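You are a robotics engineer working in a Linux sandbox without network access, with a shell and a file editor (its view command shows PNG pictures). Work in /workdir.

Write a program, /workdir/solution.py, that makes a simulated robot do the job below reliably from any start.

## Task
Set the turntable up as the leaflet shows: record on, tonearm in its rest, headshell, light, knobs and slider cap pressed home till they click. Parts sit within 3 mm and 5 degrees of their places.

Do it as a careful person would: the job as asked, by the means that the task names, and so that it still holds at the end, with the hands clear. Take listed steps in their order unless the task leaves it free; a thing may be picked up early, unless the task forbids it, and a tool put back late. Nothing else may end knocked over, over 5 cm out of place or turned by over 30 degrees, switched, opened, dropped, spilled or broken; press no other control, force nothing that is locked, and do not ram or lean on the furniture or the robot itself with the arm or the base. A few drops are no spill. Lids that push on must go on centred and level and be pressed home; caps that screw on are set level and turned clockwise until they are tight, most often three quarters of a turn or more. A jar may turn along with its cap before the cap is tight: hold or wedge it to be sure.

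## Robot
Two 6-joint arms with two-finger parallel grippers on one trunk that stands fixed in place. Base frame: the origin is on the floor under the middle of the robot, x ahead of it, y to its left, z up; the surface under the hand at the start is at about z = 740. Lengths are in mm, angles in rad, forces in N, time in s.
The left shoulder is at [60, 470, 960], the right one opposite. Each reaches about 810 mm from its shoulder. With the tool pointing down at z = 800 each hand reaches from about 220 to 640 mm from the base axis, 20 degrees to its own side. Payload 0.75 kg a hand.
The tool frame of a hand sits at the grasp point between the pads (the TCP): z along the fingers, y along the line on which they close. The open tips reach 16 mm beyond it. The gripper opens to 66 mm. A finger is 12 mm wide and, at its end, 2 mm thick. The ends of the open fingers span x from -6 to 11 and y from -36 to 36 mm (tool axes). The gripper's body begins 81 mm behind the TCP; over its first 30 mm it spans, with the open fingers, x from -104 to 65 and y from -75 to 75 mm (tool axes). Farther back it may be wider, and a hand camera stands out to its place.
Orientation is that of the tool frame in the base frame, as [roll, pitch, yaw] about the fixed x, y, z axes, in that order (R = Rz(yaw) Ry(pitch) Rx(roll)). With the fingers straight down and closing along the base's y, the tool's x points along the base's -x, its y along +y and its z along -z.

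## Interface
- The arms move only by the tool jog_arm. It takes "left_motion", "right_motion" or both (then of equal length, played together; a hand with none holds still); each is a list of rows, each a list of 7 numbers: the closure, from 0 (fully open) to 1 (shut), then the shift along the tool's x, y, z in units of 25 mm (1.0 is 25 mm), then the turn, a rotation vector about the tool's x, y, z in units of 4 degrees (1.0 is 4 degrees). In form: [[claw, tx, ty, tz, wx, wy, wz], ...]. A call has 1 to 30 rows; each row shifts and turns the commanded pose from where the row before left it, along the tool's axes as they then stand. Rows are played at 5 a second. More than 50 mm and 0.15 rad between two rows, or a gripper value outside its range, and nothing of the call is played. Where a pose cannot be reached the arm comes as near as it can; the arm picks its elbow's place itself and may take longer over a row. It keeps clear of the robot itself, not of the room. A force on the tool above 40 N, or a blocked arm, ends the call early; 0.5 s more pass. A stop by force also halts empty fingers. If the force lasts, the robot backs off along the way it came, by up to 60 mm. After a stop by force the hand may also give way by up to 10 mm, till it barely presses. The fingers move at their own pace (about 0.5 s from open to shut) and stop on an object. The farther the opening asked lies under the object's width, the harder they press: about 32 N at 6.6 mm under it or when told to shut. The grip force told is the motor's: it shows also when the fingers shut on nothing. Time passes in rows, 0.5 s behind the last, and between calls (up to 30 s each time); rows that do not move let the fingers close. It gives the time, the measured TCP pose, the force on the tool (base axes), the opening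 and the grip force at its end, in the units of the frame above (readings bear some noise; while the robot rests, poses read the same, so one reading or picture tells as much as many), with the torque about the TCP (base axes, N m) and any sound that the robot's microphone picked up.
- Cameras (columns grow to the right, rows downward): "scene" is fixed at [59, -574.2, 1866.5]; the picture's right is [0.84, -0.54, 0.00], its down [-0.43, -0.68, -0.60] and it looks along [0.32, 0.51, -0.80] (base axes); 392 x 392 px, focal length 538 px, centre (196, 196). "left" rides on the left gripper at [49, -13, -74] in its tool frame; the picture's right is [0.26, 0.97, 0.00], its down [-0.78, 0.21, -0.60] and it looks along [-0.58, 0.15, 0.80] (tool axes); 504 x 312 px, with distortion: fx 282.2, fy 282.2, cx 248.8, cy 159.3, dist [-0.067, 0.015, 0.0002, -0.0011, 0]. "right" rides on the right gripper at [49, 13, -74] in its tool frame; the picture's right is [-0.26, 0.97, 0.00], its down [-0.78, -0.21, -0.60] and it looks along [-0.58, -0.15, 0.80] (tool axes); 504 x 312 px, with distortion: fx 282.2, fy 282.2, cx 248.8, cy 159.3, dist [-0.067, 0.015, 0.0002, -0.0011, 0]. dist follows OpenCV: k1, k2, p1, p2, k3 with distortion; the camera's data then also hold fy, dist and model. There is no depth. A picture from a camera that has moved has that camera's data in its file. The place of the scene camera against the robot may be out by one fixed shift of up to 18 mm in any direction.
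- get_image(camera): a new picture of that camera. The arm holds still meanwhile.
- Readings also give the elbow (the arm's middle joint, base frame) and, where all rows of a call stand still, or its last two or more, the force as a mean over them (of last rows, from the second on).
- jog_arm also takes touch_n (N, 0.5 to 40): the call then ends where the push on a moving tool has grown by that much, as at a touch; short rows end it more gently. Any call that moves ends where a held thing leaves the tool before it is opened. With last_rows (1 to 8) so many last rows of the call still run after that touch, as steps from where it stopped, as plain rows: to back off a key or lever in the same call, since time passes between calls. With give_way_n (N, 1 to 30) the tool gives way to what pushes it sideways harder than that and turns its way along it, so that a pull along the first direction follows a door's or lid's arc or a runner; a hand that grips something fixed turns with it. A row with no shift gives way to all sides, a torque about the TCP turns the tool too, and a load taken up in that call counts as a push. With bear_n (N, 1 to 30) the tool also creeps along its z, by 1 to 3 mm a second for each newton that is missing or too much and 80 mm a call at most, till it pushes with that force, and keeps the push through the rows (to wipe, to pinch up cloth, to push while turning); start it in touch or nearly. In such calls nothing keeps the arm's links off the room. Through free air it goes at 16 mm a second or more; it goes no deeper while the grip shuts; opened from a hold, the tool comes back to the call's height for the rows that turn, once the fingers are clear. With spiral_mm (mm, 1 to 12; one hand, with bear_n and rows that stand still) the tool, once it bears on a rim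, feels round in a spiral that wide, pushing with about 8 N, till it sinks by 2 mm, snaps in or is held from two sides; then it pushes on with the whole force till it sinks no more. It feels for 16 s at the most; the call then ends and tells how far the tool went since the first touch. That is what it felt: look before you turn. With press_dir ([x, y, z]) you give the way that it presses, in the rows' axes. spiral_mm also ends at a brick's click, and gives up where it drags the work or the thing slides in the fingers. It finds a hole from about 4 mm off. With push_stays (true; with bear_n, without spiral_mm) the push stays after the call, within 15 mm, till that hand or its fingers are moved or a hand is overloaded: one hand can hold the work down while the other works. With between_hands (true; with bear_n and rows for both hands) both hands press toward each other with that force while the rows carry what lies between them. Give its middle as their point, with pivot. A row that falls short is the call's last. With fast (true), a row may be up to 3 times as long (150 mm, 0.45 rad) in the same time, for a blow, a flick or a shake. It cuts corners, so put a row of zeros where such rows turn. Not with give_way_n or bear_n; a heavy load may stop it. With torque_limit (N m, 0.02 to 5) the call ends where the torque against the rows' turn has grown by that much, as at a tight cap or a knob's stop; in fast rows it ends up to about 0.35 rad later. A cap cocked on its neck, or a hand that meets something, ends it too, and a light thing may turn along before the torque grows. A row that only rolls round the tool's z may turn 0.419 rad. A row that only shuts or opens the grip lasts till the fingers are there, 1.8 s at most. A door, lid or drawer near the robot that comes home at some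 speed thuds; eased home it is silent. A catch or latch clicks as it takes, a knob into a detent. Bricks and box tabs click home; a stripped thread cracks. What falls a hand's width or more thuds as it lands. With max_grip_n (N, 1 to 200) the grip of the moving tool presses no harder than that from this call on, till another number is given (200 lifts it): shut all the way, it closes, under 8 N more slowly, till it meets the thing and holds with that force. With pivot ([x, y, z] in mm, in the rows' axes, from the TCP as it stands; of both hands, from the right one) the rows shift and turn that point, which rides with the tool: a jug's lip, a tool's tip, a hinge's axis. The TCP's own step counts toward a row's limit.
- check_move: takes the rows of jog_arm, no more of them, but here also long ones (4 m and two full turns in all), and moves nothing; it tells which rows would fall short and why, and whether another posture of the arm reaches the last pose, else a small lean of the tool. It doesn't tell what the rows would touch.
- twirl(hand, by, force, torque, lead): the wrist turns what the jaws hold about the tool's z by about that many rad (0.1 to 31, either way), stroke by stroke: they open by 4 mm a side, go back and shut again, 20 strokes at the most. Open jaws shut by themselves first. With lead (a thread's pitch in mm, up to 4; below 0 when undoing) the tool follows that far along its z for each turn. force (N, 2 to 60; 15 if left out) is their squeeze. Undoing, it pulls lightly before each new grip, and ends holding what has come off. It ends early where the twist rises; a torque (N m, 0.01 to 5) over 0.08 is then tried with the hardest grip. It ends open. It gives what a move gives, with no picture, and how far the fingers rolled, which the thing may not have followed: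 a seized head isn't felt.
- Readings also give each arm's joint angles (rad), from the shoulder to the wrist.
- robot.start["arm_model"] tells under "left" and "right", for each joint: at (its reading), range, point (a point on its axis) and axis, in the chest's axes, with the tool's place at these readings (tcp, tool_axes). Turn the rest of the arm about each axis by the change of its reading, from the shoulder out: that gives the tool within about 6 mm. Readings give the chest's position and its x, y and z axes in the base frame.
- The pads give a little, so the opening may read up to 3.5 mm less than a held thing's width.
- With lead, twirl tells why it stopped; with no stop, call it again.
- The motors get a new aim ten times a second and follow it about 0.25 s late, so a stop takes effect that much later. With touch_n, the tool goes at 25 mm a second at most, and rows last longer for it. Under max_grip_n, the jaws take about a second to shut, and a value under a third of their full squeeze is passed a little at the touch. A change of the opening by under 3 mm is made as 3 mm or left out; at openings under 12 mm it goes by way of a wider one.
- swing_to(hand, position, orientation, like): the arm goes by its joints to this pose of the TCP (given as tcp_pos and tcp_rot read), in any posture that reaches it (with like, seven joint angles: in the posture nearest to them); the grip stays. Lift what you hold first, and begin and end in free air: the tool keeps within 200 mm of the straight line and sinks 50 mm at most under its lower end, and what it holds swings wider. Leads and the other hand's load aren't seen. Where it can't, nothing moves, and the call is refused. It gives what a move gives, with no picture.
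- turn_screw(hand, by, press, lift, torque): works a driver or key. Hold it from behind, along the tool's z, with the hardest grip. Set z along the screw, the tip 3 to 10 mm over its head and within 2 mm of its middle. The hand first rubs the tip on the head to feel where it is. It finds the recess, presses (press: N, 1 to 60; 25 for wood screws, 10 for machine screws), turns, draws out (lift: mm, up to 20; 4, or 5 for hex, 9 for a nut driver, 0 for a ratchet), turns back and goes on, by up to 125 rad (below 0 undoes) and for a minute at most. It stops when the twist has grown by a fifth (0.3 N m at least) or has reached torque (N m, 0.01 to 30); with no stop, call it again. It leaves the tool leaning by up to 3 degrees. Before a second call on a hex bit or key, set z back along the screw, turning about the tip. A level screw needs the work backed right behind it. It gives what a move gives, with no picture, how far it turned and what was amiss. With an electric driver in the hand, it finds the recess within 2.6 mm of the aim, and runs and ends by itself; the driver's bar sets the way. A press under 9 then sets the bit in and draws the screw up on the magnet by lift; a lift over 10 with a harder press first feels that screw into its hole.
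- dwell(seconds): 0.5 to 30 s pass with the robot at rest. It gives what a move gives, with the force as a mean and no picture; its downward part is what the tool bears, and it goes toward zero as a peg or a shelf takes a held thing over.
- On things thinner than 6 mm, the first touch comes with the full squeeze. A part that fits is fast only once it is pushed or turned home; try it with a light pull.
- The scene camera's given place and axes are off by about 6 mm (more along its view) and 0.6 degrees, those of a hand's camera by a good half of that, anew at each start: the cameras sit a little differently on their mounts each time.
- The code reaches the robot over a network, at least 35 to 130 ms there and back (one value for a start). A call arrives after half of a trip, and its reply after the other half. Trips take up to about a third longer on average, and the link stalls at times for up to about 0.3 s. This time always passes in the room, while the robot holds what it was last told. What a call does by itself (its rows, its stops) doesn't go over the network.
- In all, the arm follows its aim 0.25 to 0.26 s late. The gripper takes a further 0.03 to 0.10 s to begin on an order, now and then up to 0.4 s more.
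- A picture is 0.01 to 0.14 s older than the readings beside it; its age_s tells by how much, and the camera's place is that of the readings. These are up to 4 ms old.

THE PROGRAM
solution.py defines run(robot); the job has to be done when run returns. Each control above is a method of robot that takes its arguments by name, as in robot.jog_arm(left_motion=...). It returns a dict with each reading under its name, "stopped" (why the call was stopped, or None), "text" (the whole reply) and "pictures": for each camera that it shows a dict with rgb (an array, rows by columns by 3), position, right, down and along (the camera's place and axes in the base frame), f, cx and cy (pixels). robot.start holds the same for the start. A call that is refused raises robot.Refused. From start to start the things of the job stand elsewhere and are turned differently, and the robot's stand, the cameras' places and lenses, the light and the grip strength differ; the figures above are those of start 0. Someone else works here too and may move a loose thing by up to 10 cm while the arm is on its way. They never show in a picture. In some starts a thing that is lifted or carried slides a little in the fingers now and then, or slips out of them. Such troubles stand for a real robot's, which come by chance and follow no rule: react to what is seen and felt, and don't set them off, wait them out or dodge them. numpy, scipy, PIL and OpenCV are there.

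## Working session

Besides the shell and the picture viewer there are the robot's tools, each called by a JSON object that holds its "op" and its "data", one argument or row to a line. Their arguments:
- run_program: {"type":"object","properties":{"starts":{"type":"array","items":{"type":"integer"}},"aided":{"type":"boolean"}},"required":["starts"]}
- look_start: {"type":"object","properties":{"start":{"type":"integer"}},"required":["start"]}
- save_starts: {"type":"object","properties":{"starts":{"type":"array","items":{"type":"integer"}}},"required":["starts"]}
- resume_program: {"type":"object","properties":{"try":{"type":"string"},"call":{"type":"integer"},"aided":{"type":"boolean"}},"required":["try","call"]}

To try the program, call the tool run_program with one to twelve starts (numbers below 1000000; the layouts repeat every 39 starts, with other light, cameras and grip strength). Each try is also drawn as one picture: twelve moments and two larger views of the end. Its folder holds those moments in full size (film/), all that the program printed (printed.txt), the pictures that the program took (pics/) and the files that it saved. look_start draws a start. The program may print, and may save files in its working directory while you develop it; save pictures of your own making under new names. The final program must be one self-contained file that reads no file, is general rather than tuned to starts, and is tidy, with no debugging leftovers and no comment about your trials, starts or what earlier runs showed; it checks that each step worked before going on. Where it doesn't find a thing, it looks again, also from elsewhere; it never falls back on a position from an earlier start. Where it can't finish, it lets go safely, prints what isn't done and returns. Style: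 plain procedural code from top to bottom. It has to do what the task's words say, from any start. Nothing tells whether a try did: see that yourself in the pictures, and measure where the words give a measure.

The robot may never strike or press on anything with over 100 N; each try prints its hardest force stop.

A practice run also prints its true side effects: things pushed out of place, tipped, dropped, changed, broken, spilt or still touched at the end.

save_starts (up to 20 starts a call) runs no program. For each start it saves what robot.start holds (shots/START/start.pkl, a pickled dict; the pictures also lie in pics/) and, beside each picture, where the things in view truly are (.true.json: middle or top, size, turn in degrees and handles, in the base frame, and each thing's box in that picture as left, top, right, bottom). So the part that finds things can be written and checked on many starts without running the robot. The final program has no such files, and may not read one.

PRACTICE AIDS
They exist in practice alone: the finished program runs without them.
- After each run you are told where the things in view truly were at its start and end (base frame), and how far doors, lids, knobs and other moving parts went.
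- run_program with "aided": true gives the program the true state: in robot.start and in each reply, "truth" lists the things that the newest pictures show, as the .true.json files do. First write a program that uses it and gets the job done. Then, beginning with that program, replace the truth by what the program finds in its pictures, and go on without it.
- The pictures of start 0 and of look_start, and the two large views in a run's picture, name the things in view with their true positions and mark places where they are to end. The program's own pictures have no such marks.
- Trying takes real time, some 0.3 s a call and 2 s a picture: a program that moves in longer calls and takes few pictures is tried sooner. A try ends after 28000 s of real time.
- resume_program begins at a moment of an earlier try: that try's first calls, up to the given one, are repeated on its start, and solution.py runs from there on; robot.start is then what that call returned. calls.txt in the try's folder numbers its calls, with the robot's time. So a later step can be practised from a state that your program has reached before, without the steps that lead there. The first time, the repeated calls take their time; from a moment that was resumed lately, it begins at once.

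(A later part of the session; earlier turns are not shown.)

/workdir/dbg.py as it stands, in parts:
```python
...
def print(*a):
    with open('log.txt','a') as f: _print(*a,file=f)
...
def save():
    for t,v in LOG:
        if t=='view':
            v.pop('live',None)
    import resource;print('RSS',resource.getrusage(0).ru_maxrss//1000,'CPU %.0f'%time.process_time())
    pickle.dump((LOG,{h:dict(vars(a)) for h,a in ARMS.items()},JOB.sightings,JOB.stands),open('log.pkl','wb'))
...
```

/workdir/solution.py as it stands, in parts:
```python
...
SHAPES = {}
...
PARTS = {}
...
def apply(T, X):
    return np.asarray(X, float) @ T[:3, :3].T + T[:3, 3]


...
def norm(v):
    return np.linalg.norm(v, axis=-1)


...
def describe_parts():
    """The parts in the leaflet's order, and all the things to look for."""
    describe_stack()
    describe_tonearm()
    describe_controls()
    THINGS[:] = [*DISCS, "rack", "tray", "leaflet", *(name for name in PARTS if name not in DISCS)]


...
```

{"op": "run_program", "data": {
  "starts": [269,270,271,272,273,274,275,276,277,278,279,280]
}}

```text
start 269: the program ran to its end; ended at 1183 s after 702 calls; force stops 0; side effects: none; picture: runs/050_start269/film.png
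truly, at the start (base frame, mm): turntable base middle [560.0, 56.0, 780.0], turned -90.0 degrees; spindle hub middle [365.0, 231.0, 761.0], turned 176.0 degrees; platter middle [448.0, 366.0, 747.0], turned 80.0 degrees; slipmat middle [616.0, 376.0, 832.0], turned -105.0 degrees; single adapter middle [393.0, 110.0, 748.0], turned -61.0 degrees; vinyl record middle [672.0, 361.0, 835.0], turned -105.0 degrees; tonearm middle [556.0, -184.0, 753.0], turned -88.0 degrees; counterweight middle [558.0, -274.0, 770.0], turned -79.0 degrees; headshell middle [407.0, -158.0, 749.0], turned -85.0 degrees; target light middle [406.0, -93.0, 747.0], turned -135.0 degrees; red knob middle [344.0, -142.0, 749.0], turned 43.0 degrees; yellow knob middle [405.0, 0.0, 749.0], turned 66.0 degrees; blue knob middle [448.0, -249.0, 749.0], turned 28.0 degrees; slider cap middle [695.0, -136.0, 747.0], turned 39.0 degrees; parts block middle [582.0, -268.0, 750.0], turned -79.0 degrees
truly, at the end (base frame, mm): turntable base middle [545.0, 40.0, 780.0], turned -95.0 degrees; platter middle [563.0, 103.0, 799.0], turned -90.0 degrees; single adapter middle [562.0, 103.0, 817.0], turned -52.0 degrees; vinyl record middle [562.0, 103.0, 810.0], turned -161.0 degrees; tonearm middle [565.0, -20.0, 810.0], turned -95.0 degrees; counterweight middle [617.0, -24.0, 816.0], turned -95.0 degrees; headshell middle [472.0, -12.0, 812.0], turned -95.0 degrees; target light middle [462.0, 44.0, 813.0], turned -89.0 degrees; red knob middle [606.0, -92.0, 797.0], turned -52.0 degrees; yellow knob middle [556.0, -87.0, 797.0], turned 90.0 degrees; blue knob middle [506.0, -83.0, 797.0], turned -27.0 degrees; slider cap middle [454.0, -78.0, 796.0], turned -97.0 degrees
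The turntable is set up.

start 270: the program ran to its end; ended at 1128 s after 670 calls; force stops 0; side effects: none; picture: runs/050_start270/film.png
truly, at the start (base frame, mm): turntable base middle [535.0, -20.0, 780.0], turned -89.0 degrees; spindle hub middle [365.0, 142.0, 761.0], turned -146.0 degrees; platter middle [419.0, 277.0, 747.0], turned -86.0 degrees; slipmat middle [593.0, 265.0, 832.0], turned -99.0 degrees; single adapter middle [356.0, 17.0, 748.0], turned -154.0 degrees; vinyl record middle [650.0, 255.0, 835.0], turned -99.0 degrees; tonearm middle [570.0, -254.0, 753.0], turned -83.0 degrees; counterweight middle [499.0, -331.0, 770.0], turned -86.0 degrees; headshell middle [428.0, -245.0, 749.0], turned -76.0 degrees; target light middle [733.0, -277.0, 747.0], turned -40.0 degrees; red knob middle [419.0, -319.0, 749.0], turned 83.0 degrees; yellow knob middle [357.0, -52.0, 749.0], turned -155.0 degrees; blue knob middle [305.0, 42.0, 749.0], turned 4.0 degrees; slider cap middle [699.0, -377.0, 747.0], turned 128.0 degrees; parts block middle [524.0, -329.0, 750.0], turned -86.0 degrees
truly, at the end (base frame, mm): turntable base middle [533.0, -21.0, 780.0], turned -90.0 degrees; single adapter middle [544.0, 44.0, 817.0], turned -123.0 degrees; vinyl record middle [544.0, 44.0, 810.0], turned 26.0 degrees; tonearm middle [558.0, -79.0, 810.0], turned -89.0 degrees; counterweight middle [611.0, -78.0, 816.0], turned 91.0 degrees; headshell middle [465.0, -80.0, 812.0], turned -90.0 degrees; target light middle [449.0, -25.0, 813.0], turned 138.0 degrees; red knob middle [606.0, -146.0, 797.0], turned -28.0 degrees; yellow knob middle [556.0, -147.0, 797.0], turned -172.0 degrees; blue knob middle [506.0, -147.0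, 797.0], turned -27.0 degrees; slider cap middle [454.0, -147.0, 796.0], turned -90.0 degrees
The turntable is set up.

start 271: the program ran to its end; ended at 1234 s after 747 calls; force stops 0; side effects: none; picture: runs/050_start271/film.png
truly, at the start (base frame, mm): turntable base middle [470.0, 117.0, 780.0], turned -84.0 degrees; spindle hub middle [289.0, 253.0, 761.0], turned -102.0 degrees; platter middle [310.0, 435.0, 747.0], turned -92.0 degrees; slipmat middle [487.0, 431.0, 832.0], turned -104.0 degrees; single adapter middle [284.0, 152.0, 748.0], turned 147.0 degrees; vinyl record middle [543.0, 417.0, 835.0], turned -104.0 degrees; tonearm middle [495.0, -90.0, 753.0], turned -90.0 degrees; counterweight middle [522.0, -187.0, 770.0], turned -94.0 degrees; headshell middle [332.0, -89.0, 749.0], turned -96.0 degrees; target light middle [609.0, -81.0, 747.0], turned 178.0 degrees; red knob middle [290.0, 23.0, 749.0], turned -12.0 degrees; yellow knob middle [307.0, 313.0, 749.0], turned 86.0 degrees; blue knob middle [265.0, -74.0, 749.0], turned 109.0 degrees; slider cap middle [409.0, -251.0, 747.0], turned 169.0 degrees; record rack middle [515.0, 424.0, 760.0], turned -104.0 degrees; parts block middle [547.0, -188.0, 750.0], turned -94.0 degrees
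truly, at the end (base frame, mm): turntable base middle [470.0, 116.0, 780.0], turned -84.0 degrees; spindle hub middle [475.0, 181.0, 808.0], turned 112.0 degrees; single adapter middle [475.0, 182.0, 817.0], turned -67.0 degrees; vinyl record middle [474.0, 182.0, 810.0], turned -146.0 degrees; tonearm middle [501.0, 61.0, 810.0], turned -84.0 degrees; counterweight middle [553.0, 67.0, 816.0], turned -84.0 degrees; headshell middle [408.0, 51.0, 812.0], turned -84.0 degrees; target light middle [387.0, 104.0, 813.0], turned -149.0 degrees; red knob middle [555.0, -1.0, 797.0], turned -75.0 degrees; yellow knob middle [505.0, -7.0, 797.0], turned -59.0 degrees; blue knob middle [455.0, -12.0, 797.0], turned 44.0 degrees; slider cap middle [404.0, -17.0, 796.0], turned -85.0 degrees
The turntable is set up.

start 272: the program ran to its end; ended at 1309 s after 728 calls; force stops 0; side effects: none; picture: runs/050_start272/film.png
truly, at the start (base frame, mm): turntable base middle [546.0, 123.0, 780.0], turned -98.0 degrees; spindle hub middle [350.0, 265.0, 761.0], turned -160.0 degrees; platter middle [383.0, 442.0, 747.0], turned -17.0 degrees; slipmat middle [580.0, 410.0, 832.0], turned -96.0 degrees; single adapter middle [346.0, 135.0, 748.0], turned -63.0 degrees; vinyl record middle [638.0, 404.0, 835.0], turned -96.0 degrees; tonearm middle [537.0, -128.0, 753.0], turned -91.0 degrees; counterweight middle [544.0, -227.0, 770.0], turned -61.0 degrees; headshell middle [308.0, -1.0, 749.0], turned -103.0 degrees; target light middle [675.0, -142.0, 747.0], turned -161.0 degrees; red knob middle [382.0, -81.0, 749.0], turned -149.0 degrees; yellow knob middle [370.0, 6.0, 749.0], turned 113.0 degrees; blue knob middle [374.0, -125.0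, 749.0], turned -3.0 degrees; slider cap middle [469.0, -169.0, 747.0], turned 81.0 degrees; parts block middle [566.0, -214.0, 750.0], turned -61.0 degrees
truly, at the end (base frame, mm): turntable base middle [543.0, 123.0, 780.0], turned -98.0 degrees; spindle hub middle [564.0, 185.0, 808.0], turned 77.0 degrees; slipmat middle [564.0, 185.0, 808.0], turned 66.0 degrees; single adapter middle [564.0, 185.0, 817.0], turned -110.0 degrees; vinyl record middle [563.0, 185.0, 810.0], turned 53.0 degrees; tonearm middle [560.0, 63.0, 810.0], turned -98.0 degrees; counterweight middle [613.0, 55.0, 816.0], turned 82.0 degrees; headshell middle [468.0, 76.0, 812.0], turned -98.0 degrees; red knob middle [597.0, -12.0, 797.0], turned -108.0 degrees; yellow knob middle [547.0, -5.0, 797.0], turned 131.0 degrees; blue knob middle [498.0, 2.0, 797.0], turned 48.0 degrees; slider cap middle [446.0, 10.0, 796.0], turned -100.0 degrees
The turntable is set up.

start 273: the program ran to its end; ended at 1089 s after 675 calls; force stops 0; side effects: none; picture: runs/050_start273/film.png
truly, at the start (base frame, mm): turntable base middle [445.0, 23.0, 780.0], turned -89.0 degrees; spindle hub middle [261.0, 150.0, 761.0], turned -90.0 degrees; platter middle [344.0, 335.0, 747.0], turned 169.0 degrees; slipmat middle [526.0, 295.0, 832.0], turned -89.0 degrees; single adapter middle [266.0, 21.0, 748.0], turned 7.0 degrees; vinyl record middle [584.0, 296.0, 835.0], turned -89.0 degrees; tonearm middle [532.0, -180.0, 753.0], turned -87.0 degrees; counterweight middle [431.0, -250.0, 770.0], turned -91.0 degrees; target light middle [590.0, 84.0, 747.0], turned 75.0 degrees; red knob middle [348.0, -237.0, 749.0], turned 176.0 degrees; yellow knob middle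 [274.0, 211.0, 749.0], turned 7.0 degrees; blue knob middle [252.0, 73.0, 749.0], turned -176.0 degrees; slider cap middle [372.0, -176.0, 747.0], turned 38.0 degrees; parts block middle [456.0, -250.0, 750.0], turned -91.0 degrees; record rack middle [556.0, 296.0, 760.0], turned -89.0 degrees
truly, at the end (base frame, mm): turntable base middle [445.0, 24.0, 780.0], turned -89.0 degrees; spindle hub middle [456.0, 88.0, 808.0], turned 29.0 degrees; platter middle [456.0, 88.0, 799.0], turned -109.0 degrees; slipmat middle [456.0, 88.0, 808.0], turned -144.0 degrees; single adapter middle [456.0, 88.0, 817.0], turned 29.0 degrees; vinyl record middle [456.0, 88.0, 810.0], turned 27.0 degrees; tonearm middle [470.0, -34.0, 810.0], turned -89.0 degrees; counterweight middle [525.0, -33.0, 816.0], turned 91.0 degrees; headshell middle [377.0, -36.0, 812.0], turned -89.0 degrees; target light middle [361.0, 19.0, 813.0], turned 126.0 degrees; red knob middle [519.0, -101.0, 797.0], turned -52.0 degrees; yellow knob middle [469.0, -102.0, 797.0], turned 106.0 degrees; blue knob middle [419.0, -103.0, 797.0], turned 85.0 degrees; slider cap middle [367.0, -103.0, 796.0], turned -90.0 degrees
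The turntable is set up.

start 274: the program ran to its end; ended at 851 s after 555 calls; force stops 0; side effects: none; picture: runs/050_start274/film.png
truly, at the start (base frame, mm): turntable base middle [444.0, -72.0, 780.0], turned -85.0 degrees; spindle hub middle [224.0, -39.0, 761.0], turned 52.0 degrees; platter middle [306.0, 262.0, 747.0], turned -179.0 degrees; slipmat middle [444.0, 210.0, 832.0], turned -88.0 degrees; vinyl record middle [503.0, 212.0, 835.0], turned -88.0 degrees; tonearm middle [435.0, -280.0, 753.0], turned -90.0 degrees; counterweight middle [406.0, -387.0, 770.0], turned -123.0 degrees; headshell middle [312.0, -313.0, 749.0], turned -104.0 degrees; target light middle [489.0, -323.0, 747.0], turned 178.0 degrees; red knob middle [295.0, -398.0, 749.0], turned -48.0 degrees; yellow knob middle [318.0, 150.0, 749.0], turned 119.0 degrees; blue knob middle [237.0, -113.0, 749.0], turned -54.0 degrees; slider cap middle [270.0, -190.0, 747.0], turned -60.0 degrees; record rack middle [474.0, 211.0, 760.0], turned -88.0 degrees; parts block middle [427.0, -400.0, 750.0], turned -123.0 degrees; leaflet middle [695.0, -31.0, 873.0], turned -93.0 degrees
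truly, at the end (base frame, mm): turntable base middle [444.0, -72.0, 780.0], turned -85.0 degrees; spindle hub middle [451.0, -8.0, 808.0], turned -61.0 degrees; slipmat middle [451.0, -8.0, 808.0], turned -148.0 degrees; single adapter middle [451.0, -8.0, 817.0], turned 86.0 degrees; vinyl record middle [451.0, -7.0, 810.0], turned 21.0 degrees; tonearm middle [474.0, -128.0, 810.0], turned -85.0 degrees; counterweight middle [527.0, -123.0, 816.0], turned 95.0 degrees; headshell middle [381.0, -135.0, 812.0], turned -85.0 degrees; target light middle [361.0, -83.0, 813.0], turned -69.0 degrees; red knob middle [527.0, -191.0, 797.0], turned 107.0 degrees; yellow knob middle [477.0, -196.0, 797.0], turned 33.0 degrees; blue knob middle [428.0, -200.0, 797.0], turned 53.0 degrees; slider cap middle [376.0, -205.0, 796.0], turned -85.0 degrees
The turntable is set up.

start 275: the program ran to its end; ended at 992 s after 597 calls; force stops 0; side effects: none; picture: runs/050_start275/film.png
truly, at the start (base frame, mm): turntable base middle [523.0, 13.0, 780.0], turned -94.0 degrees; spindle hub middle [319.0, 113.0, 761.0], turned 148.0 degrees; platter middle [366.0, 302.0, 747.0], turned -94.0 degrees; slipmat middle [523.0, 329.0, 832.0], turned -94.0 degrees; single adapter middle [332.0, 17.0, 748.0], turned -176.0 degrees; vinyl record middle [581.0, 325.0, 835.0], turned -94.0 degrees; tonearm middle [525.0, -190.0, 753.0], turned -86.0 degrees; counterweight middle [546.0, -259.0, 770.0], turned -89.0 degrees; headshell middle [350.0, -158.0, 749.0], turned -93.0 degrees; target light middle [331.0, -285.0, 747.0], turned -79.0 degrees; red knob middle [663.0, -317.0, 749.0], turned 99.0 degrees; yellow knob middle [334.0, -116.0,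 749.0], turned 89.0 degrees; blue knob middle [331.0, -201.0, 749.0], turned -125.0 degrees; slider cap middle [377.0, -278.0, 747.0], turned -118.0 degrees; parts block middle [571.0, -257.0, 750.0], turned -89.0 degrees; record rack middle [553.0, 327.0, 760.0], turned -94.0 degrees
truly, at the end (base frame, mm): turntable base middle [522.0, 13.0, 780.0], turned -94.0 degrees; platter middle [539.0, 76.0, 799.0], turned 125.0 degrees; single adapter middle [538.0, 76.0, 817.0], turned -110.0 degrees; vinyl record middle [538.0, 77.0, 810.0], turned 39.0 degrees; tonearm middle [543.0, -46.0, 810.0], turned -95.0 degrees; counterweight middle [595.0, -51.0, 816.0], turned -94.0 degrees; headshell middle [450.0, -39.0, 811.0], turned -95.0 degrees; target light middle [438.0, 15.0, 813.0], turned -166.0 degrees; red knob middle [585.0, -118.0, 797.0], turned 126.0 degrees; yellow knob middle [536.0, -114.0, 797.0], turned 5.0 degrees; blue knob middle [486.0, -111.0, 797.0], turned 72.0 degrees; slider cap middle [434.0, -107.0, 796.0], turned -94.0 degrees
The turntable is set up.

start 276: the program ran to its end; ended at 1050 s after 639 calls; force stops 0; side effects: none; picture: runs/050_start276/film.png
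truly, at the start (base frame, mm): turntable base middle [518.0, -42.0, 780.0], turned -93.0 degrees; spindle hub middle [352.0, 161.0, 761.0], turned -167.0 degrees; platter middle [399.0, 328.0, 747.0], turned -67.0 degrees; slipmat middle [551.0, 265.0, 832.0], turned -82.0 degrees; single adapter middle [364.0, 75.0, 748.0], turned -78.0 degrees; vinyl record middle [608.0, 273.0, 835.0], turned -82.0 degrees; tonearm middle [529.0, -257.0, 753.0], turned -89.0 degrees; counterweight middle [571.0, -341.0, 770.0], turned -78.0 degrees; headshell middle [397.0, -278.0, 749.0], turned -107.0 degrees; target light middle [339.0, -299.0, 747.0], turned -102.0 degrees; red knob middle [397.0, -410.0, 749.0], turned -30.0 degrees; yellow knob middle [371.0, -200.0, 749.0], turned 79.0 degrees; blue knob middle [315.0, -58.0, 749.0], turned -144.0 degrees; slider cap middle [295.0, -217.0, 747.0], turned 86.0 degrees; parts block middle [595.0, -335.0, 750.0], turned -78.0 degrees
truly, at the end (base frame, mm): turntable base middle [518.0, -41.0, 780.0], turned -93.0 degrees; spindle hub middle [533.0, 22.0, 808.0], turned -172.0 degrees; platter middle [533.0, 22.0, 799.0], turned 87.0 degrees; single adapter middle [533.0, 22.0, 817.0], turned -121.0 degrees; vinyl record middle [533.0, 22.0, 810.0], turned -111.0 degrees; tonearm middle [540.0, -100.0, 810.0], turned -93.0 degrees; counterweight middle [593.0, -103.0, 816.0], turned -93.0 degrees; headshell middle [447.0, -96.0, 812.0], turned -93.0 degrees; target light middle [434.0, -42.0, 812.0], turned -164.0 degrees; red knob middle [584.0, -171.0, 797.0], turned -172.0 degrees; yellow knob middle [534.0, -168.0, 797.0], turned 71.0 degrees; blue knob middle [484.0, -166.0, 797.0], turned -168.0 degrees; slider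 cap middle [432.0, -164.0, 796.0], turned -93.0 degrees
The turntable is set up.

start 277: the program ran to its end; ended at 999 s after 613 calls; force stops 0; side effects: none; picture: runs/050_start277/film.png
truly, at the start (base frame, mm): turntable base middle [525.0, 35.0, 780.0], turned -89.0 degrees; spindle hub middle [340.0, 201.0, 761.0], turned 11.0 degrees; platter middle [388.0, 382.0, 747.0], turned 82.0 degrees; slipmat middle [551.0, 318.0, 832.0], turned -73.0 degrees; single adapter middle [315.0, 101.0, 748.0], turned 5.0 degrees; vinyl record middle [607.0, 335.0, 835.0], turned -73.0 degrees; tonearm middle [556.0, -177.0, 753.0], turned -78.0 degrees; counterweight middle [535.0, -271.0, 770.0], turned -90.0 degrees; headshell middle [321.0, -92.0, 749.0], turned -81.0 degrees; target light middle [655.0, -263.0, 747.0], turned 166.0 degrees; red knob middle [432.0, -167.0, 749.0], turned 84.0 degrees; yellow knob middle [389.0, -237.0, 749.0], turned -82.0 degrees; blue knob middle [327.0, -246.0, 749.0], turned 24.0 degrees; slider cap middle [587.0, -355.0, 747.0], turned 105.0 degrees; parts block middle [560.0, -270.0, 750.0], turned -90.0 degrees; record rack middle [580.0, 327.0, 760.0], turned -73.0 degrees
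truly, at the end (base frame, mm): turntable base middle [524.0, 34.0, 780.0], turned -89.0 degrees; platter middle [535.0, 99.0, 799.0], turned -173.0 degrees; single adapter middle [535.0, 99.0, 817.0], turned 101.0 degrees; vinyl record middle [535.0, 99.0, 810.0], turned 28.0 degrees; tonearm middle [550.0, -23.0, 810.0], turned -89.0 degrees; counterweight middle [603.0, -22.0, 816.0], turned -89.0 degrees; headshell middle [457.0, -25.0, 812.0], turned -89.0 degrees; target light middle [440.0, 30.0, 813.0], turned -163.0 degrees; red knob middle [597.0, -91.0, 797.0], turned 25.0 degrees; yellow knob middle [547.0, -91.0, 797.0], turned 128.0 degrees; blue knob middle [497.0, -92.0, 797.0], turned -115.0 degrees
The turntable is set up.

start 278: the program ran to its end; ended at 1142 s after 744 calls; force stops 0; side effects: none; picture: runs/050_start278/film.png
truly, at the start (base frame, mm): turntable base middle [554.0, 22.0, 780.0], turned 97.0 degrees; spindle hub middle [452.0, 243.0, 761.0], turned 178.0 degrees; platter middle [418.0, 376.0, 747.0], turned 86.0 degrees; slipmat middle [603.0, 307.0, 832.0], turned -72.0 degrees; single adapter middle [336.0, 149.0, 748.0], turned 170.0 degrees; vinyl record middle [658.0, 325.0, 835.0], turned -72.0 degrees; tonearm middle [564.0, -215.0, 753.0], turned -89.0 degrees; counterweight middle [573.0, -285.0, 770.0], turned -99.0 degrees; headshell middle [419.0, -184.0, 749.0], turned -112.0 degrees; target light middle [478.0, -321.0, 747.0], turned 118.0 degrees; red knob middle [353.0, 76.0, 749.0], turned -16.0 degrees; yellow knob middle [423.0, -297.0, 749.0], turned -48.0 degrees; blue knob middle [344.0, -126.0, 749.0], turned 75.0 degrees; slider cap middle [317.0, -6.0, 747.0],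 turned -111.0 degrees; record rack middle [631.0, 316.0, 760.0], turned -72.0 degrees; parts block middle [598.0, -288.0, 750.0], turned -99.0 degrees
truly, at the end (base frame, mm): turntable base middle [551.0, 24.0, 780.0], turned 96.0 degrees; single adapter middle [546.0, -41.0, 817.0], turned 134.0 degrees; vinyl record middle [546.0, -41.0, 810.0], turned -85.0 degrees; tonearm middle [520.0, 79.0, 810.0], turned 96.0 degrees; counterweight middle [467.0, 73.0, 816.0], turned -84.0 degrees; headshell middle [613.0, 88.0, 812.0], turned 96.0 degrees; target light middle [634.0, 37.0, 813.0], turned 143.0 degrees; red knob middle [466.0, 141.0, 797.0], turned 0.0 degrees; yellow knob middle [516.0, 146.0, 797.0], turned -172.0 degrees; blue knob middle [566.0, 152.0, 797.0], turned 109.0 degrees; slider cap middle [617.0, 157.0, 796.0], turned 94.0 degrees
The turntable is set up.

start 279: the program ran to its end; ended at 947 s after 587 calls; force stops 0; side effects: none; picture: runs/050_start279/film.png
truly, at the start (base frame, mm): turntable base middle [537.0, -35.0, 780.0], turned -86.0 degrees; spindle hub middle [307.0, 110.0, 761.0], turned -90.0 degrees; platter middle [413.0, 306.0, 747.0], turned 84.0 degrees; slipmat middle [587.0, 262.0, 832.0], turned -85.0 degrees; single adapter middle [342.0, -66.0, 748.0], turned 105.0 degrees; vinyl record middle [645.0, 268.0, 835.0], turned -85.0 degrees; tonearm middle [556.0, -240.0, 753.0], turned -87.0 degrees; counterweight middle [546.0, -310.0, 770.0], turned -94.0 degrees; headshell middle [338.0, -183.0, 749.0], turned -88.0 degrees; target light middle [319.0, -278.0, 747.0], turned 151.0 degrees; red knob middle [569.0, -395.0, 749.0], turned 109.0 degrees; yellow knob middle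 [410.0, -322.0, 749.0], turned -80.0 degrees; blue knob middle [383.0, -121.0, 749.0], turned -33.0 degrees; slider cap middle [440.0, -412.0, 747.0], turned -113.0 degrees; record rack middle [616.0, 265.0, 760.0], turned -85.0 degrees
truly, at the end (base frame, mm): turntable base middle [537.0, -35.0, 780.0], turned -86.0 degrees; spindle hub middle [544.0, 29.0, 808.0], turned 8.0 degrees; platter middle [544.0, 30.0, 799.0], turned -27.0 degrees; single adapter middle [544.0, 30.0, 817.0], turned 89.0 degrees; vinyl record middle [544.0, 30.0, 810.0], turned 3.0 degrees; tonearm middle [565.0, -92.0, 810.0], turned -86.0 degrees; counterweight middle [618.0, -88.0, 816.0], turned -86.0 degrees; headshell middle [473.0, -99.0, 812.0], turned -86.0 degrees; red knob middle [617.0, -156.0, 797.0], turned 163.0 degrees; yellow knob middle [567.0, -160.0, 797.0], turned 133.0 degrees; blue knob middle [517.0, -163.0, 797.0], turned -49.0 degrees; slider cap middle [465.0, -167.0, 796.0], turned -87.0 degrees
The turntable is set up.

start 280: the program ran to its end; ended at 1086 s after 701 calls; force stops 0; side effects: none; picture: runs/050_start280/film.png
truly, at the start (base frame, mm): turntable base middle [475.0, -81.0, 780.0], turned 93.0 degrees; spindle hub middle [301.0, 29.0, 761.0], turned 165.0 degrees; platter middle [355.0, 216.0, 747.0], turned -15.0 degrees; slipmat middle [512.0, 239.0, 832.0], turned -98.0 degrees; single adapter middle [304.0, -61.0, 748.0], turned -48.0 degrees; vinyl record middle [570.0, 231.0, 835.0], turned -98.0 degrees; tonearm middle [499.0, -292.0, 753.0], turned -92.0 degrees; counterweight middle [507.0, -360.0, 770.0], turned -92.0 degrees; headshell middle [281.0, -244.0, 749.0], turned -104.0 degrees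; target light middle [278.0, -295.0, 747.0], turned -23.0 degrees; red knob middle [381.0, -365.0, 749.0], turned -65.0 degrees; yellow knob middle [386.0, -297.0, 749.0], turned 68.0 degrees; blue knob middle [263.0, -152.0, 749.0], turned -131.0 degrees; slider cap middle [314.0, -446.0, 747.0], turned -125.0 degrees; parts block middle [532.0, -360.0, 750.0], turned -92.0 degrees; record rack middle [542.0, 235.0, 760.0], turned -98.0 degrees
truly, at the end (base frame, mm): turntable base middle [474.0, -80.0, 780.0], turned 93.0 degrees; single adapter middle [466.0, -144.0, 817.0], turned 35.0 degrees; vinyl record middle [465.0, -144.0, 810.0], turned -112.0 degrees; tonearm middle [446.0, -23.0, 810.0], turned 94.0 degrees; counterweight middle [392.0, -26.0, 816.0], turned -86.0 degrees; headshell middle [539.0, -17.0, 812.0], turned 93.0 degrees; target light middle [557.0, -72.0, 813.0], turned -114.0 degrees; red knob middle [395.0, 42.0, 797.0], turned 178.0 degrees; yellow knob middle [445.0, 45.0, 797.0], turned -18.0 degrees; blue knob middle [495.0, 48.0, 797.0], turned -102.0 degrees; slider cap middle [547.0, 51.0, 796.0], turned 93.0 degrees
The turntable is set up.
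```

```bash
cd /workdir; ls runs/050_start272 runs/050_start272/film; tail -5 runs/050_start272/calls.txt | cut -c1-200; ls runs/050_start272/pics | tail -8
```

```text
runs/050_start272:
calls.txt
film
film.png
pics
printed.txt
solution.py

runs/050_start272/film:
00_0s.png
01_38s.png
02_72s.png
03_140s.png
04_199s.png
05_295s.png
06_456s.png
07_628s.png
08_847s.png
09_991s.png
10_1162s.png
11_1309s.png
717 1303.2 s jog_arm
718 1303.3 s get_image
719 1306.1 s swing_to
720 1307.8 s swing_to
721 1309.4 s swing_to
757_right.json
757_right.png
775_right.json
775_right.png
779_left.json
779_left.png
782_left.json
782_left.png
```

View /workdir/runs/050_start272/film.png

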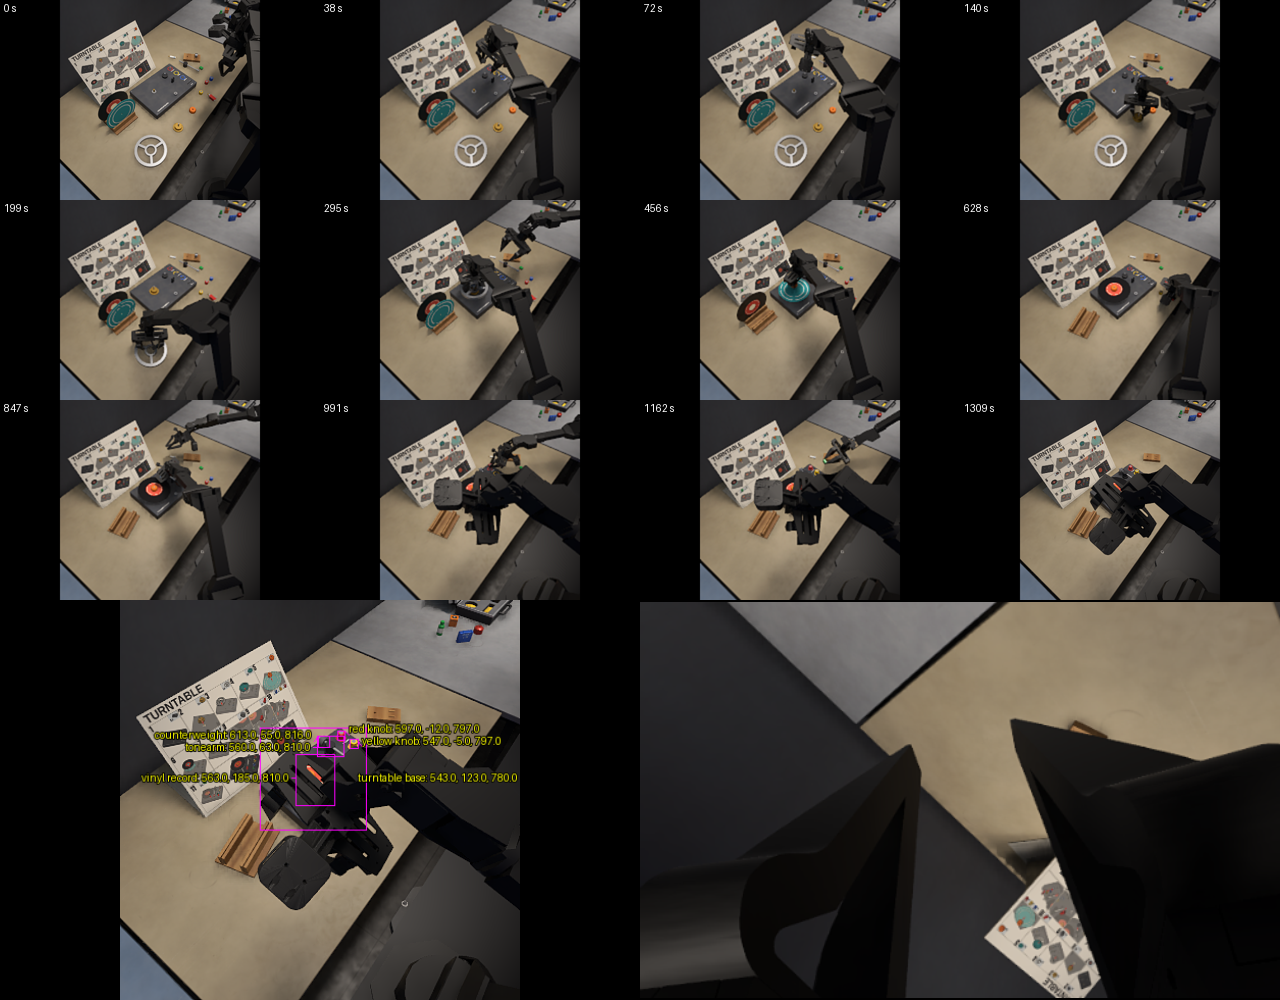

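```bash
cd /workdir; cat > lastpics.py <<'E'
import sys,glob,os
from PIL import Image, ImageDraw
run=sys.argv[1]; starts=sys.argv[2:]
ds=[d for d in sorted(glob.glob(f'runs/{int(run):03d}_start*')) if not starts or d.split('start')[-1] in starts]
n=3
W,H=504,312
im=Image.new('RGB',(W*n,H*len(ds)))
for r,d in enumerate(ds):
    ps=sorted(glob.glob(d+'/pics/*.png'),key=lambda p:int(os.path.basename(p).split('_')[0]))[-n:]
    for c,p in enumerate(ps):
        im.paste(Image.open(p).convert('RGB').resize((W,H)),(c*W,r*H))
        ImageDraw.Draw(im).text((c*W+3,r*H+3),d[-3:]+' '+os.path.basename(p),fill=(255,255,0))
im.save('v/a.png')
E
python lastpics.py 50 272 277 279; sed -n '/^def describe_parts/,$p' src/27_parts.py
```

```text
def describe_parts():
    """The parts in the leaflet's order, and all the things to look for."""
    describe_stack()
    describe_tonearm()
    describe_controls()
    THINGS[:] = [*DISCS, "rack", "tray", "leaflet", *(name for name in PARTS if name not in DISCS)]
```

View /workdir/v/a.png

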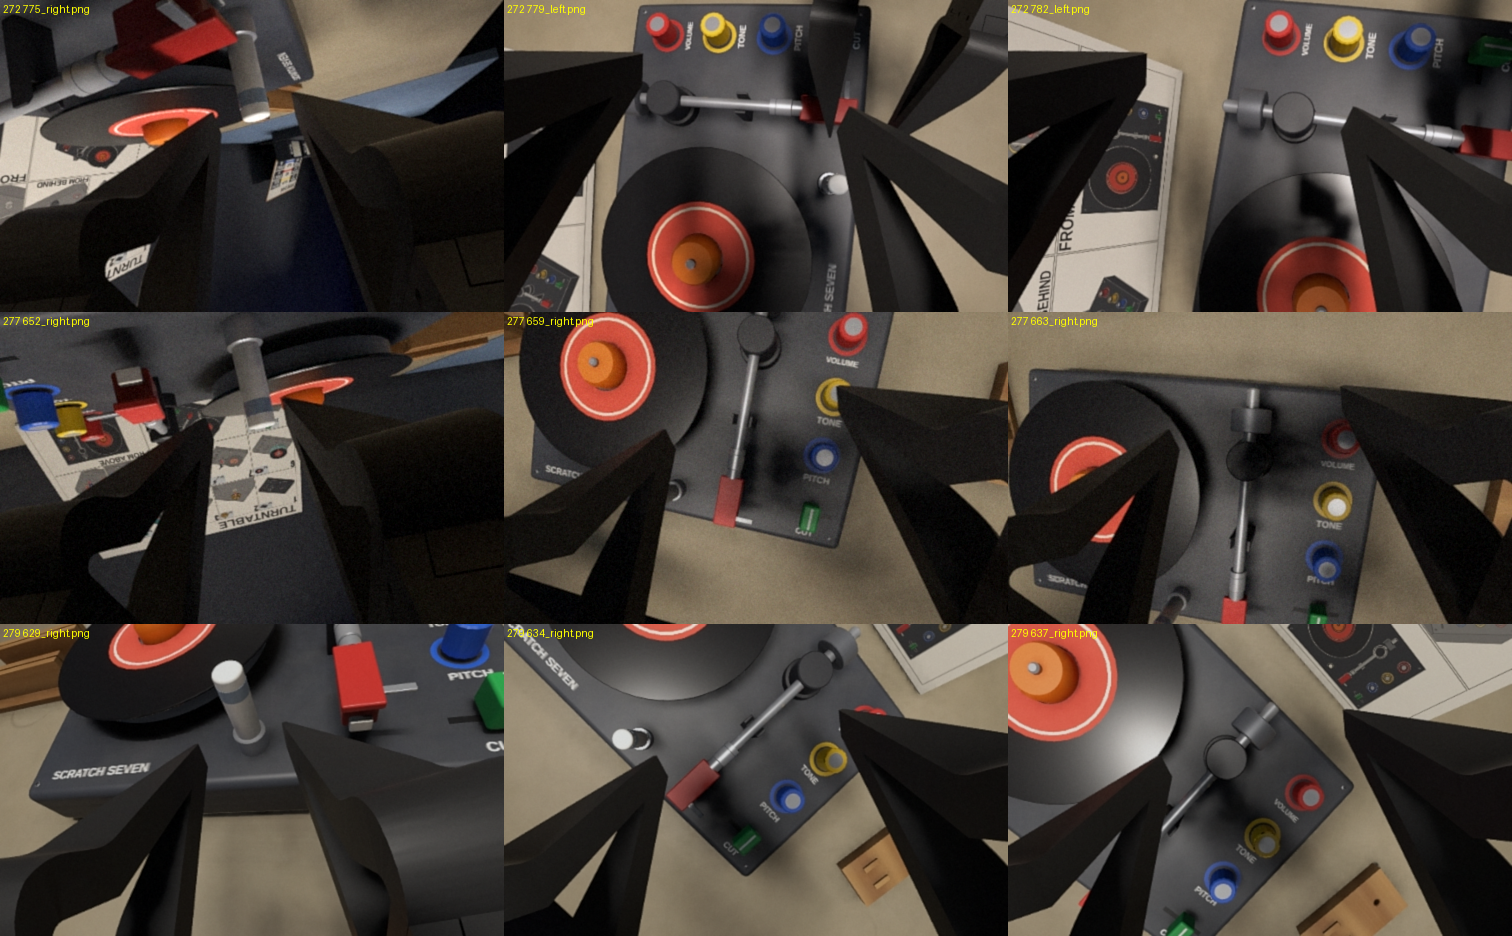

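```bash
cd /workdir; cat > meas.py <<'E'
import sys,numpy as np
sys.path.insert(0,'.')
import solution as S
S.describe_parts()
nom={'rec':(-64,12),'ada':(-64,12),'light':(4,-84),'red':(126,72),'yel':(126,22),'blue':(126,-28),'cap':(126,-80),'cw':None,'hs':None,'ta':None}
for k,n in (('cw','counterweight'),('hs','headshell'),('ta','tonearm')):
    P=S.apply(S.PARTS[n].seat,S.SHAPES[n]['points']); nom[k]=((P.min(0)+P.max(0))/2)[:2]
Z={'rec':810,'ada':817,'light':812.5,'red':797,'yel':797,'blue':797,'cap':796,'cw':816,'hs':811.6,'ta':810}
print({k:np.round(v,1) for k,v in nom.items()})
for l in open(sys.argv[1]):
    w=l.split()
    if not w: continue
    b=np.array([float(x) for x in w[1].split(',')]);c,s=np.cos(np.radians(b[2])),np.sin(np.radians(b[2]))
    out={}
    for it in w[2:]:
        k,v=it.split('=');v=np.array([float(x) for x in v.split(',')])
        d=v[:2]-b[:2];p=np.array([c*d[0]+s*d[1],-s*d[0]+c*d[1]])
        out[k]=(np.r_[p-nom[k],v[2]-Z[k]], ((v[3]-b[2]+90)%180-90) if len(v)>3 else 0)
    print(w[0],' '.join('%s %.1f%s'%(k,np.linalg.norm(e),'/%d°'%t if t else '') for k,(e,t) in out.items()))
E
cat > e50.txt <<'E'
269 545,40,-95 ada=562,103,817 rec=562,103,810 ta=565,-20,810,-95 cw=617,-24,816 hs=472,-12,812,-95 light=462,44,813 red=606,-92,797 yel=556,-87,797 blue=506,-83,797 cap=454,-78,796,-97
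270 533,-21,-90 ada=544,44,817 rec=544,44,810 ta=558,-79,810,-89 cw=611,-78,816 hs=465,-80,812,-90 light=449,-25,813 red=606,-146,797 yel=556,-147,797 blue=506,-147,797 cap=454,-147,796,-90
271 470,116,-84 ada=475,182,817 rec=474,182,810 ta=501,61,810,-84 cw=553,67,816 hs=408,51,812,-84 light=387,104,813 red=555,-1,797 yel=505,-7,797 blue=455,-12,797 cap=404,-17,796,-85
272 543,123,-98 ada=564,185,817 rec=563,185,810 ta=560,63,810,-98 cw=613,55,816 hs=468,76,812,-98 red=597,-12,797 yel=547,-5,797 blue=498,2,797 cap=446,10,796,-100
273 445,24,-89 ada=456,88,817 rec=456,88,810 ta=470,-34,810,-89 cw=525,-33,816 hs=377,-36,812,-89 light=361,19,813 red=519,-101,797 yel=469,-102,797 blue=419,-103,797 cap=367,-103,796,-90
274 444,-72,-85 ada=451,-8,817 rec=451,-7,810 ta=474,-128,810,-85 cw=527,-123,816 hs=381,-135,812,-85 light=361,-83,813 red=527,-191,797 yel=477,-196,797 blue=428,-200,797 cap=376,-205,796,-85
275 522,13,-94 ada=538,76,817 rec=538,77,810 ta=543,-46,810,-95 cw=595,-51,816 hs=450,-39,811,-95 light=438,15,813 red=585,-118,797 yel=536,-114,797 blue=486,-111,797 cap=434,-107,796,-94
276 518,-41,-93 ada=533,22,817 rec=533,22,810 ta=540,-100,810,-93 cw=593,-103,816 hs=447,-96,812,-93 light=434,-42,812 red=584,-171,797 yel=534,-168,797 blue=484,-166,797 cap=432,-164,796,-93
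277 524,34,-89 ada=535,99,817 rec=535,99,810 ta=550,-23,810,-89 cw=603,-22,816 hs=457,-25,812,-89 light=440,30,813 red=597,-91,797 yel=547,-91,797 blue=497,-92,797
278 551,24,96 ada=546,-41,817 rec=546,-41,810 ta=520,79,810,96 cw=467,73,816 hs=613,88,812,96 light=634,37,813 red=466,141,797 yel=516,146,797 blue=566,152,797 cap=617,157,796,94
279 537,-35,-86 ada=544,30,817 rec=544,30,810 ta=565,-92,810,-86 cw=618,-88,816 hs=473,-99,812,-86 red=617,-156,797 yel=567,-160,797 blue=517,-163,797 cap=465,-167,796,-87
280 474,-80,93 ada=466,-144,817 rec=465,-144,810 ta=446,-23,810,94 cw=392,-26,816 hs=539,-17,812,93 light=557,-72,813 red=395,42,797 yel=445,45,797 blue=495,48,797 cap=547,51,796,93
E
python meas.py e50.txt; grep -c "snap\|click" runs/050_start*/calls.txt; sed -n 1,12p runs/050_start269/calls.txt
```

```text
{'rec': array([-64,  12]), 'ada': array([-64,  12]), 'light': array([  4, -84]), 'red': array([126,  72]), 'yel': array([126,  22]), 'blue': array([126, -28]), 'cap': array([126, -80]), 'cw': array([58., 78.]), 'hs': array([ 64.2, -68.2]), 'ta': array([58. , 24.5])}
269 ada 0.6 rec 0.6 ta 0.7 cw 0.9 hs 6.1 light 1.3 red 0.3 yel 0.4 blue 0.1 cap 0.6/-2°
270 ada 1.4 rec 1.4 ta 0.5/1° cw 1.0 hs 5.3 light 0.5 red 1.4 yel 1.0 blue 1.0 cap 1.0
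271 ada 1.1 rec 1.7 ta 0.6 cw 0.8 hs 6.1 light 0.9 red 0.8 yel 0.1 blue 0.4 cap 0.8/-1°
272 ada 0.4 rec 0.8 ta 1.2 cw 0.9 hs 7.3 red 0.3 yel 0.3 blue 0.3 cap 0.7/-2°
273 ada 0.2 rec 0.2 ta 0.7 cw 1.1 hs 5.5 light 0.7 red 0.3 yel 0.4 blue 0.6 cap 0.4/-1°
274 ada 1.0 rec 0.7 ta 0.6 cw 0.2 hs 7.0 light 0.7 red 0.4 yel 0.4 blue 0.9 cap 0.9
275 ada 0.4 rec 1.1 ta 0.8/-1° cw 1.0 hs 7.4/-1° light 0.5 red 0.3 yel 0.9 blue 0.8 cap 0.6
276 ada 0.4 rec 0.4 ta 0.6 cw 0.1 hs 5.6 light 1.5 red 0.8 yel 0.6 blue 0.8 cap 1.4
277 ada 0.8 rec 0.8 ta 0.7 cw 0.6 hs 6.4 light 1.6 red 1.2 yel 1.3 blue 1.3
278 ada 0.3 rec 0.3 ta 0.6 cw 0.6 hs 7.1 light 0.6 red 0.8 yel 1.0 blue 0.4 cap 0.8/-2°
279 ada 0.6 rec 0.6 ta 1.0 cw 1.0 hs 4.9 red 0.7 yel 1.1 blue 0.9 cap 1.2/-1°
280 ada 0.8 rec 0.7 ta 0.6/1° cw 1.1 hs 4.8 light 0.9 red 0.5 yel 0.5 blue 0.8 cap 1.0
runs/050_start269/calls.txt:0
runs/050_start270/calls.txt:0
runs/050_start271/calls.txt:0
runs/050_start272/calls.txt:0
runs/050_start273/calls.txt:0
runs/050_start274/calls.txt:0
runs/050_start275/calls.txt:0
runs/050_start276/calls.txt:0
runs/050_start277/calls.txt:0
runs/050_start278/calls.txt:0
runs/050_start279/calls.txt:0
runs/050_start280/calls.txt:0
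1 2.4 s swing_to
2 3.6 s jog_arm
3 3.7 s get_image
4 6.0 s swing_to
5 8.4 s swing_to
6 9.6 s jog_arm
7 9.7 s get_image
8 11.6 s swing_to
9 12.8 s jog_arm
10 12.9 s get_image
11 15.3 s swing_to
12 16.5 s jog_arm
```

```bash
cd /workdir; python - <<'E'
import numpy as np
for l in open('e50.txt'):
    w=l.split(); b=np.array([float(x) for x in w[1].split(',')]);c,s=np.cos(np.radians(b[2])),np.sin(np.radians(b[2]))
    g={it.split('=')[0]:np.array([float(x) for x in it.split('=')[1].split(',')]) for it in w[2:]}
    d=g['hs'][:2]-b[:2]; print(w[0], np.round([c*d[0]+s*d[1],-s*d[0]+c*d[1]],1), 'dist to tonearm middle %.1f'%np.linalg.norm(g['hs'][:2]-g['ta'][:2]))
E
sed -n '/^def describe_tonearm/,/^def describe_controls/p' src/27_parts.py; grep -n "headshell" shots/0/pics/*.true.json 2>/dev/null | head -3 | cut -c1-600; grep -h "TRUE headshell" runs/049_start2*/log.txt | tail -12
```

```text
269 [ 58.2 -68.2] dist to tonearm middle 93.3
270 [ 59. -68.] dist to tonearm middle 93.0
271 [ 58.2 -68.5] dist to tonearm middle 93.5
272 [ 57.  -67.7] dist to tonearm middle 92.9
273 [ 58.8 -69. ] dist to tonearm middle 93.0
274 [ 57.3 -68.3] dist to tonearm middle 93.3
275 [ 56.9 -68.2] dist to tonearm middle 93.3
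276 [ 58.6 -68. ] dist to tonearm middle 93.1
277 [ 57.8 -68. ] dist to tonearm middle 93.0
278 [ 57.2 -68.4] dist to tonearm middle 93.4
279 [ 59.4 -68.3] dist to tonearm middle 92.3
280 [ 59.5 -68.2] dist to tonearm middle 93.2
def describe_tonearm():
    """The tonearm and the parts that go on its two ends."""
    X, Y, lengthwise = EYE[0], EYE[1], pose(rx(-90))
    tube, seat = shift(0, 0, 19) @ lengthwise, shift(*PIVOT, DECK + 11.8)
    arm = [rod(14, 0, 27.1, "any", ends=(0.7, 0.9)), rod(4, -84.2, -13.4, "any", tube),
           rod(6.25, -100, -84.2, "any", tube, (0.3, 0.3)), rod(4.5, 13.4, 49, "any", tube, (0, 0.5)),
           printed_circle(3.15, -100, "dark", tube, facing=-1, weight=2)]
    holds = [hold for turn in (0, -25, 25)
             for hold in grips((0, 0, 16), rz(turn) @ X, -UP, 28, 8, UPRIGHT_TILTS, cost=abs(turn) / 40)]
    add_part("tonearm", shape(arm, "grey"), holds, seat, 15)
    weight = [rod(14, -8, 8, "any", ends=(0.6, 0.6))]
    weight += [printed_circle(4.5, 8 * side, "dark", facing=side) for side in (1, -1)]
    add_part("counterweight", shape(weight, "odd", order=36, falls=[ry(90)]),
             grips((0, 0, 0), Y, X, 28, 5, np.arange(-90, 91, 7.5), [1]), seat @ shift(0, 28, 0) @ tube, 29,
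             way=-Y, flips=True, hover=7, host="tonearm")
    STOWAGE.append(("counterweight", "tray", shift(0, -25.5, 30) @ lengthwise))
    shell = [block((-9, -46.2, 2), (9, -6.2, 4.3), "red"), block((-7.8, -41.7, -12.5), (7.8, -11.2, 2), "red"),
             rod(5.55, -6.2, 0, "any", lengthwise), rod(3, 0, 9.9, "gold", lengthwise, (0, 0.5)),
             block((9, -40, 3.8), (21.5, -36.7, 4.8), "any")]
    holds = grips((0, -21, -1), X, -UP, 18, 6, UPRIGHT_TILTS)
    holds += grips((0, -18.1, 1.5), Y, -UP, 56, 4, ALL_TILTS[::2], cost=8)
    holds += grips((0, -26.5, -10), Y, UP, 30.5, 2, UPRIGHT_TILTS[1::2], cost=8)
    add_part("headshell", shape(shell, "red", 2, falls=[ry(180), ry(-85), ry(50)]), holds, seat @ shift(0, -100, 19),
             10, way=Y, clicks=True, hover=8, nose=(0, 10, 0), host="tonearm")


def describe_controls():
shots/0/pics/000_left.true.json:1:{"time_s": 0.0, "things": [{"name": "turntable base", "centre": [445.0, 23.0, 780.0], "size": [320.0, 220.0, 81.0], "yaw": -89.0, "tilt": 0, "foot_top_z": [740.0, 821.0], "box": [-14, -8, 251, 203]}, {"name": "spindle hub", "centre": [261.0, 150.0, 761.0], "size": [52.0, 52.0, 42.0], "yaw": -90.0, "tilt": 0, "foot_top_z": [740.0, 782.0], "box": [220, -8, 264, 13]}, {"name": "platter", "centre": [344.0, 335.0, 747.0], "size": [150.0, 150.0, 15.0], "yaw": 169.0, "tilt": 0, "foot_top_z": [740.0, 755.0], "box": [300, 36, 412, 144]}, {"name": "slipmat", "centre": [
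shots/0/pics/000_right.true.json:1:{"time_s": 0.0, "things": [{"name": "turntable base", "centre": [445.0, 23.0, 780.0], "size": [320.0, 220.0, 81.0], "yaw": -89.0, "tilt": 0, "foot_top_z": [740.0, 821.0], "box": [215, -8, 505, 182]}, {"name": "spindle hub", "centre": [261.0, 150.0, 761.0], "size": [52.0, 52.0, 42.0], "yaw": -90.0, "tilt": 0, "foot_top_z": [740.0, 782.0]}, {"name": "platter", "centre": [344.0, 335.0, 747.0], "size": [150.0, 150.0, 15.0], "yaw": 169.0, "tilt": 0, "foot_top_z": [740.0, 755.0]}, {"name": "slipmat", "centre": [526.0, 295.0, 832.0], "size": [168.0, 168.0, 2.0], "ya
shots/0/pics/000_scene.true.json:1:{"time_s": 0.0, "things": [{"name": "turntable base", "centre": [445.0, 23.0, 780.0], "size": [320.0, 220.0, 81.0], "yaw": -89.0, "tilt": 0, "foot_top_z": [740.0, 821.0], "box": [146, 170, 274, 311]}, {"name": "spindle hub", "centre": [261.0, 150.0, 761.0], "size": [52.0, 52.0, 42.0], "yaw": -90.0, "tilt": 0, "foot_top_z": [740.0, 782.0], "box": [97, 226, 118, 246]}, {"name": "platter", "centre": [344.0, 335.0, 747.0], "size": [150.0, 150.0, 15.0], "yaw": 169.0, "tilt": 0, "foot_top_z": [740.0, 755.0], "box": [75, 149, 114, 196]}, {"name": "slipmat", "centre"
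     TRUE headshell [ 1.26  0.59 -0.83] tilt 92 yaw 0
     TRUE headshell [ 0.27  0.69 -0.83] tilt 91 yaw 0
     TRUE headshell [ 0.05  0.03 -1.83] tilt 93 yaw -1
     TRUE headshell [ 0.05  0.03 -1.83] tilt 92 yaw 0
     TRUE headshell [ 0.46 -0.11 -0.83] tilt 91 yaw 0
     TRUE headshell [ 0.46 -0.11 -0.83] tilt 91 yaw 0
     TRUE headshell [ 0.82  0.11 -1.83] tilt 93 yaw 0
     TRUE headshell [-0.18  0.13 -1.83] tilt 92 yaw 0
     TRUE headshell [ 0.41  0.15 -1.83] tilt 93 yaw -1
     TRUE headshell [ 0.41  0.15 -1.83] tilt 92 yaw 0
     TRUE headshell [-0.64  0.78 -1.83] tilt 92 yaw 0
     TRUE headshell [-0.64  0.78 -0.83] tilt 91 yaw 0
```

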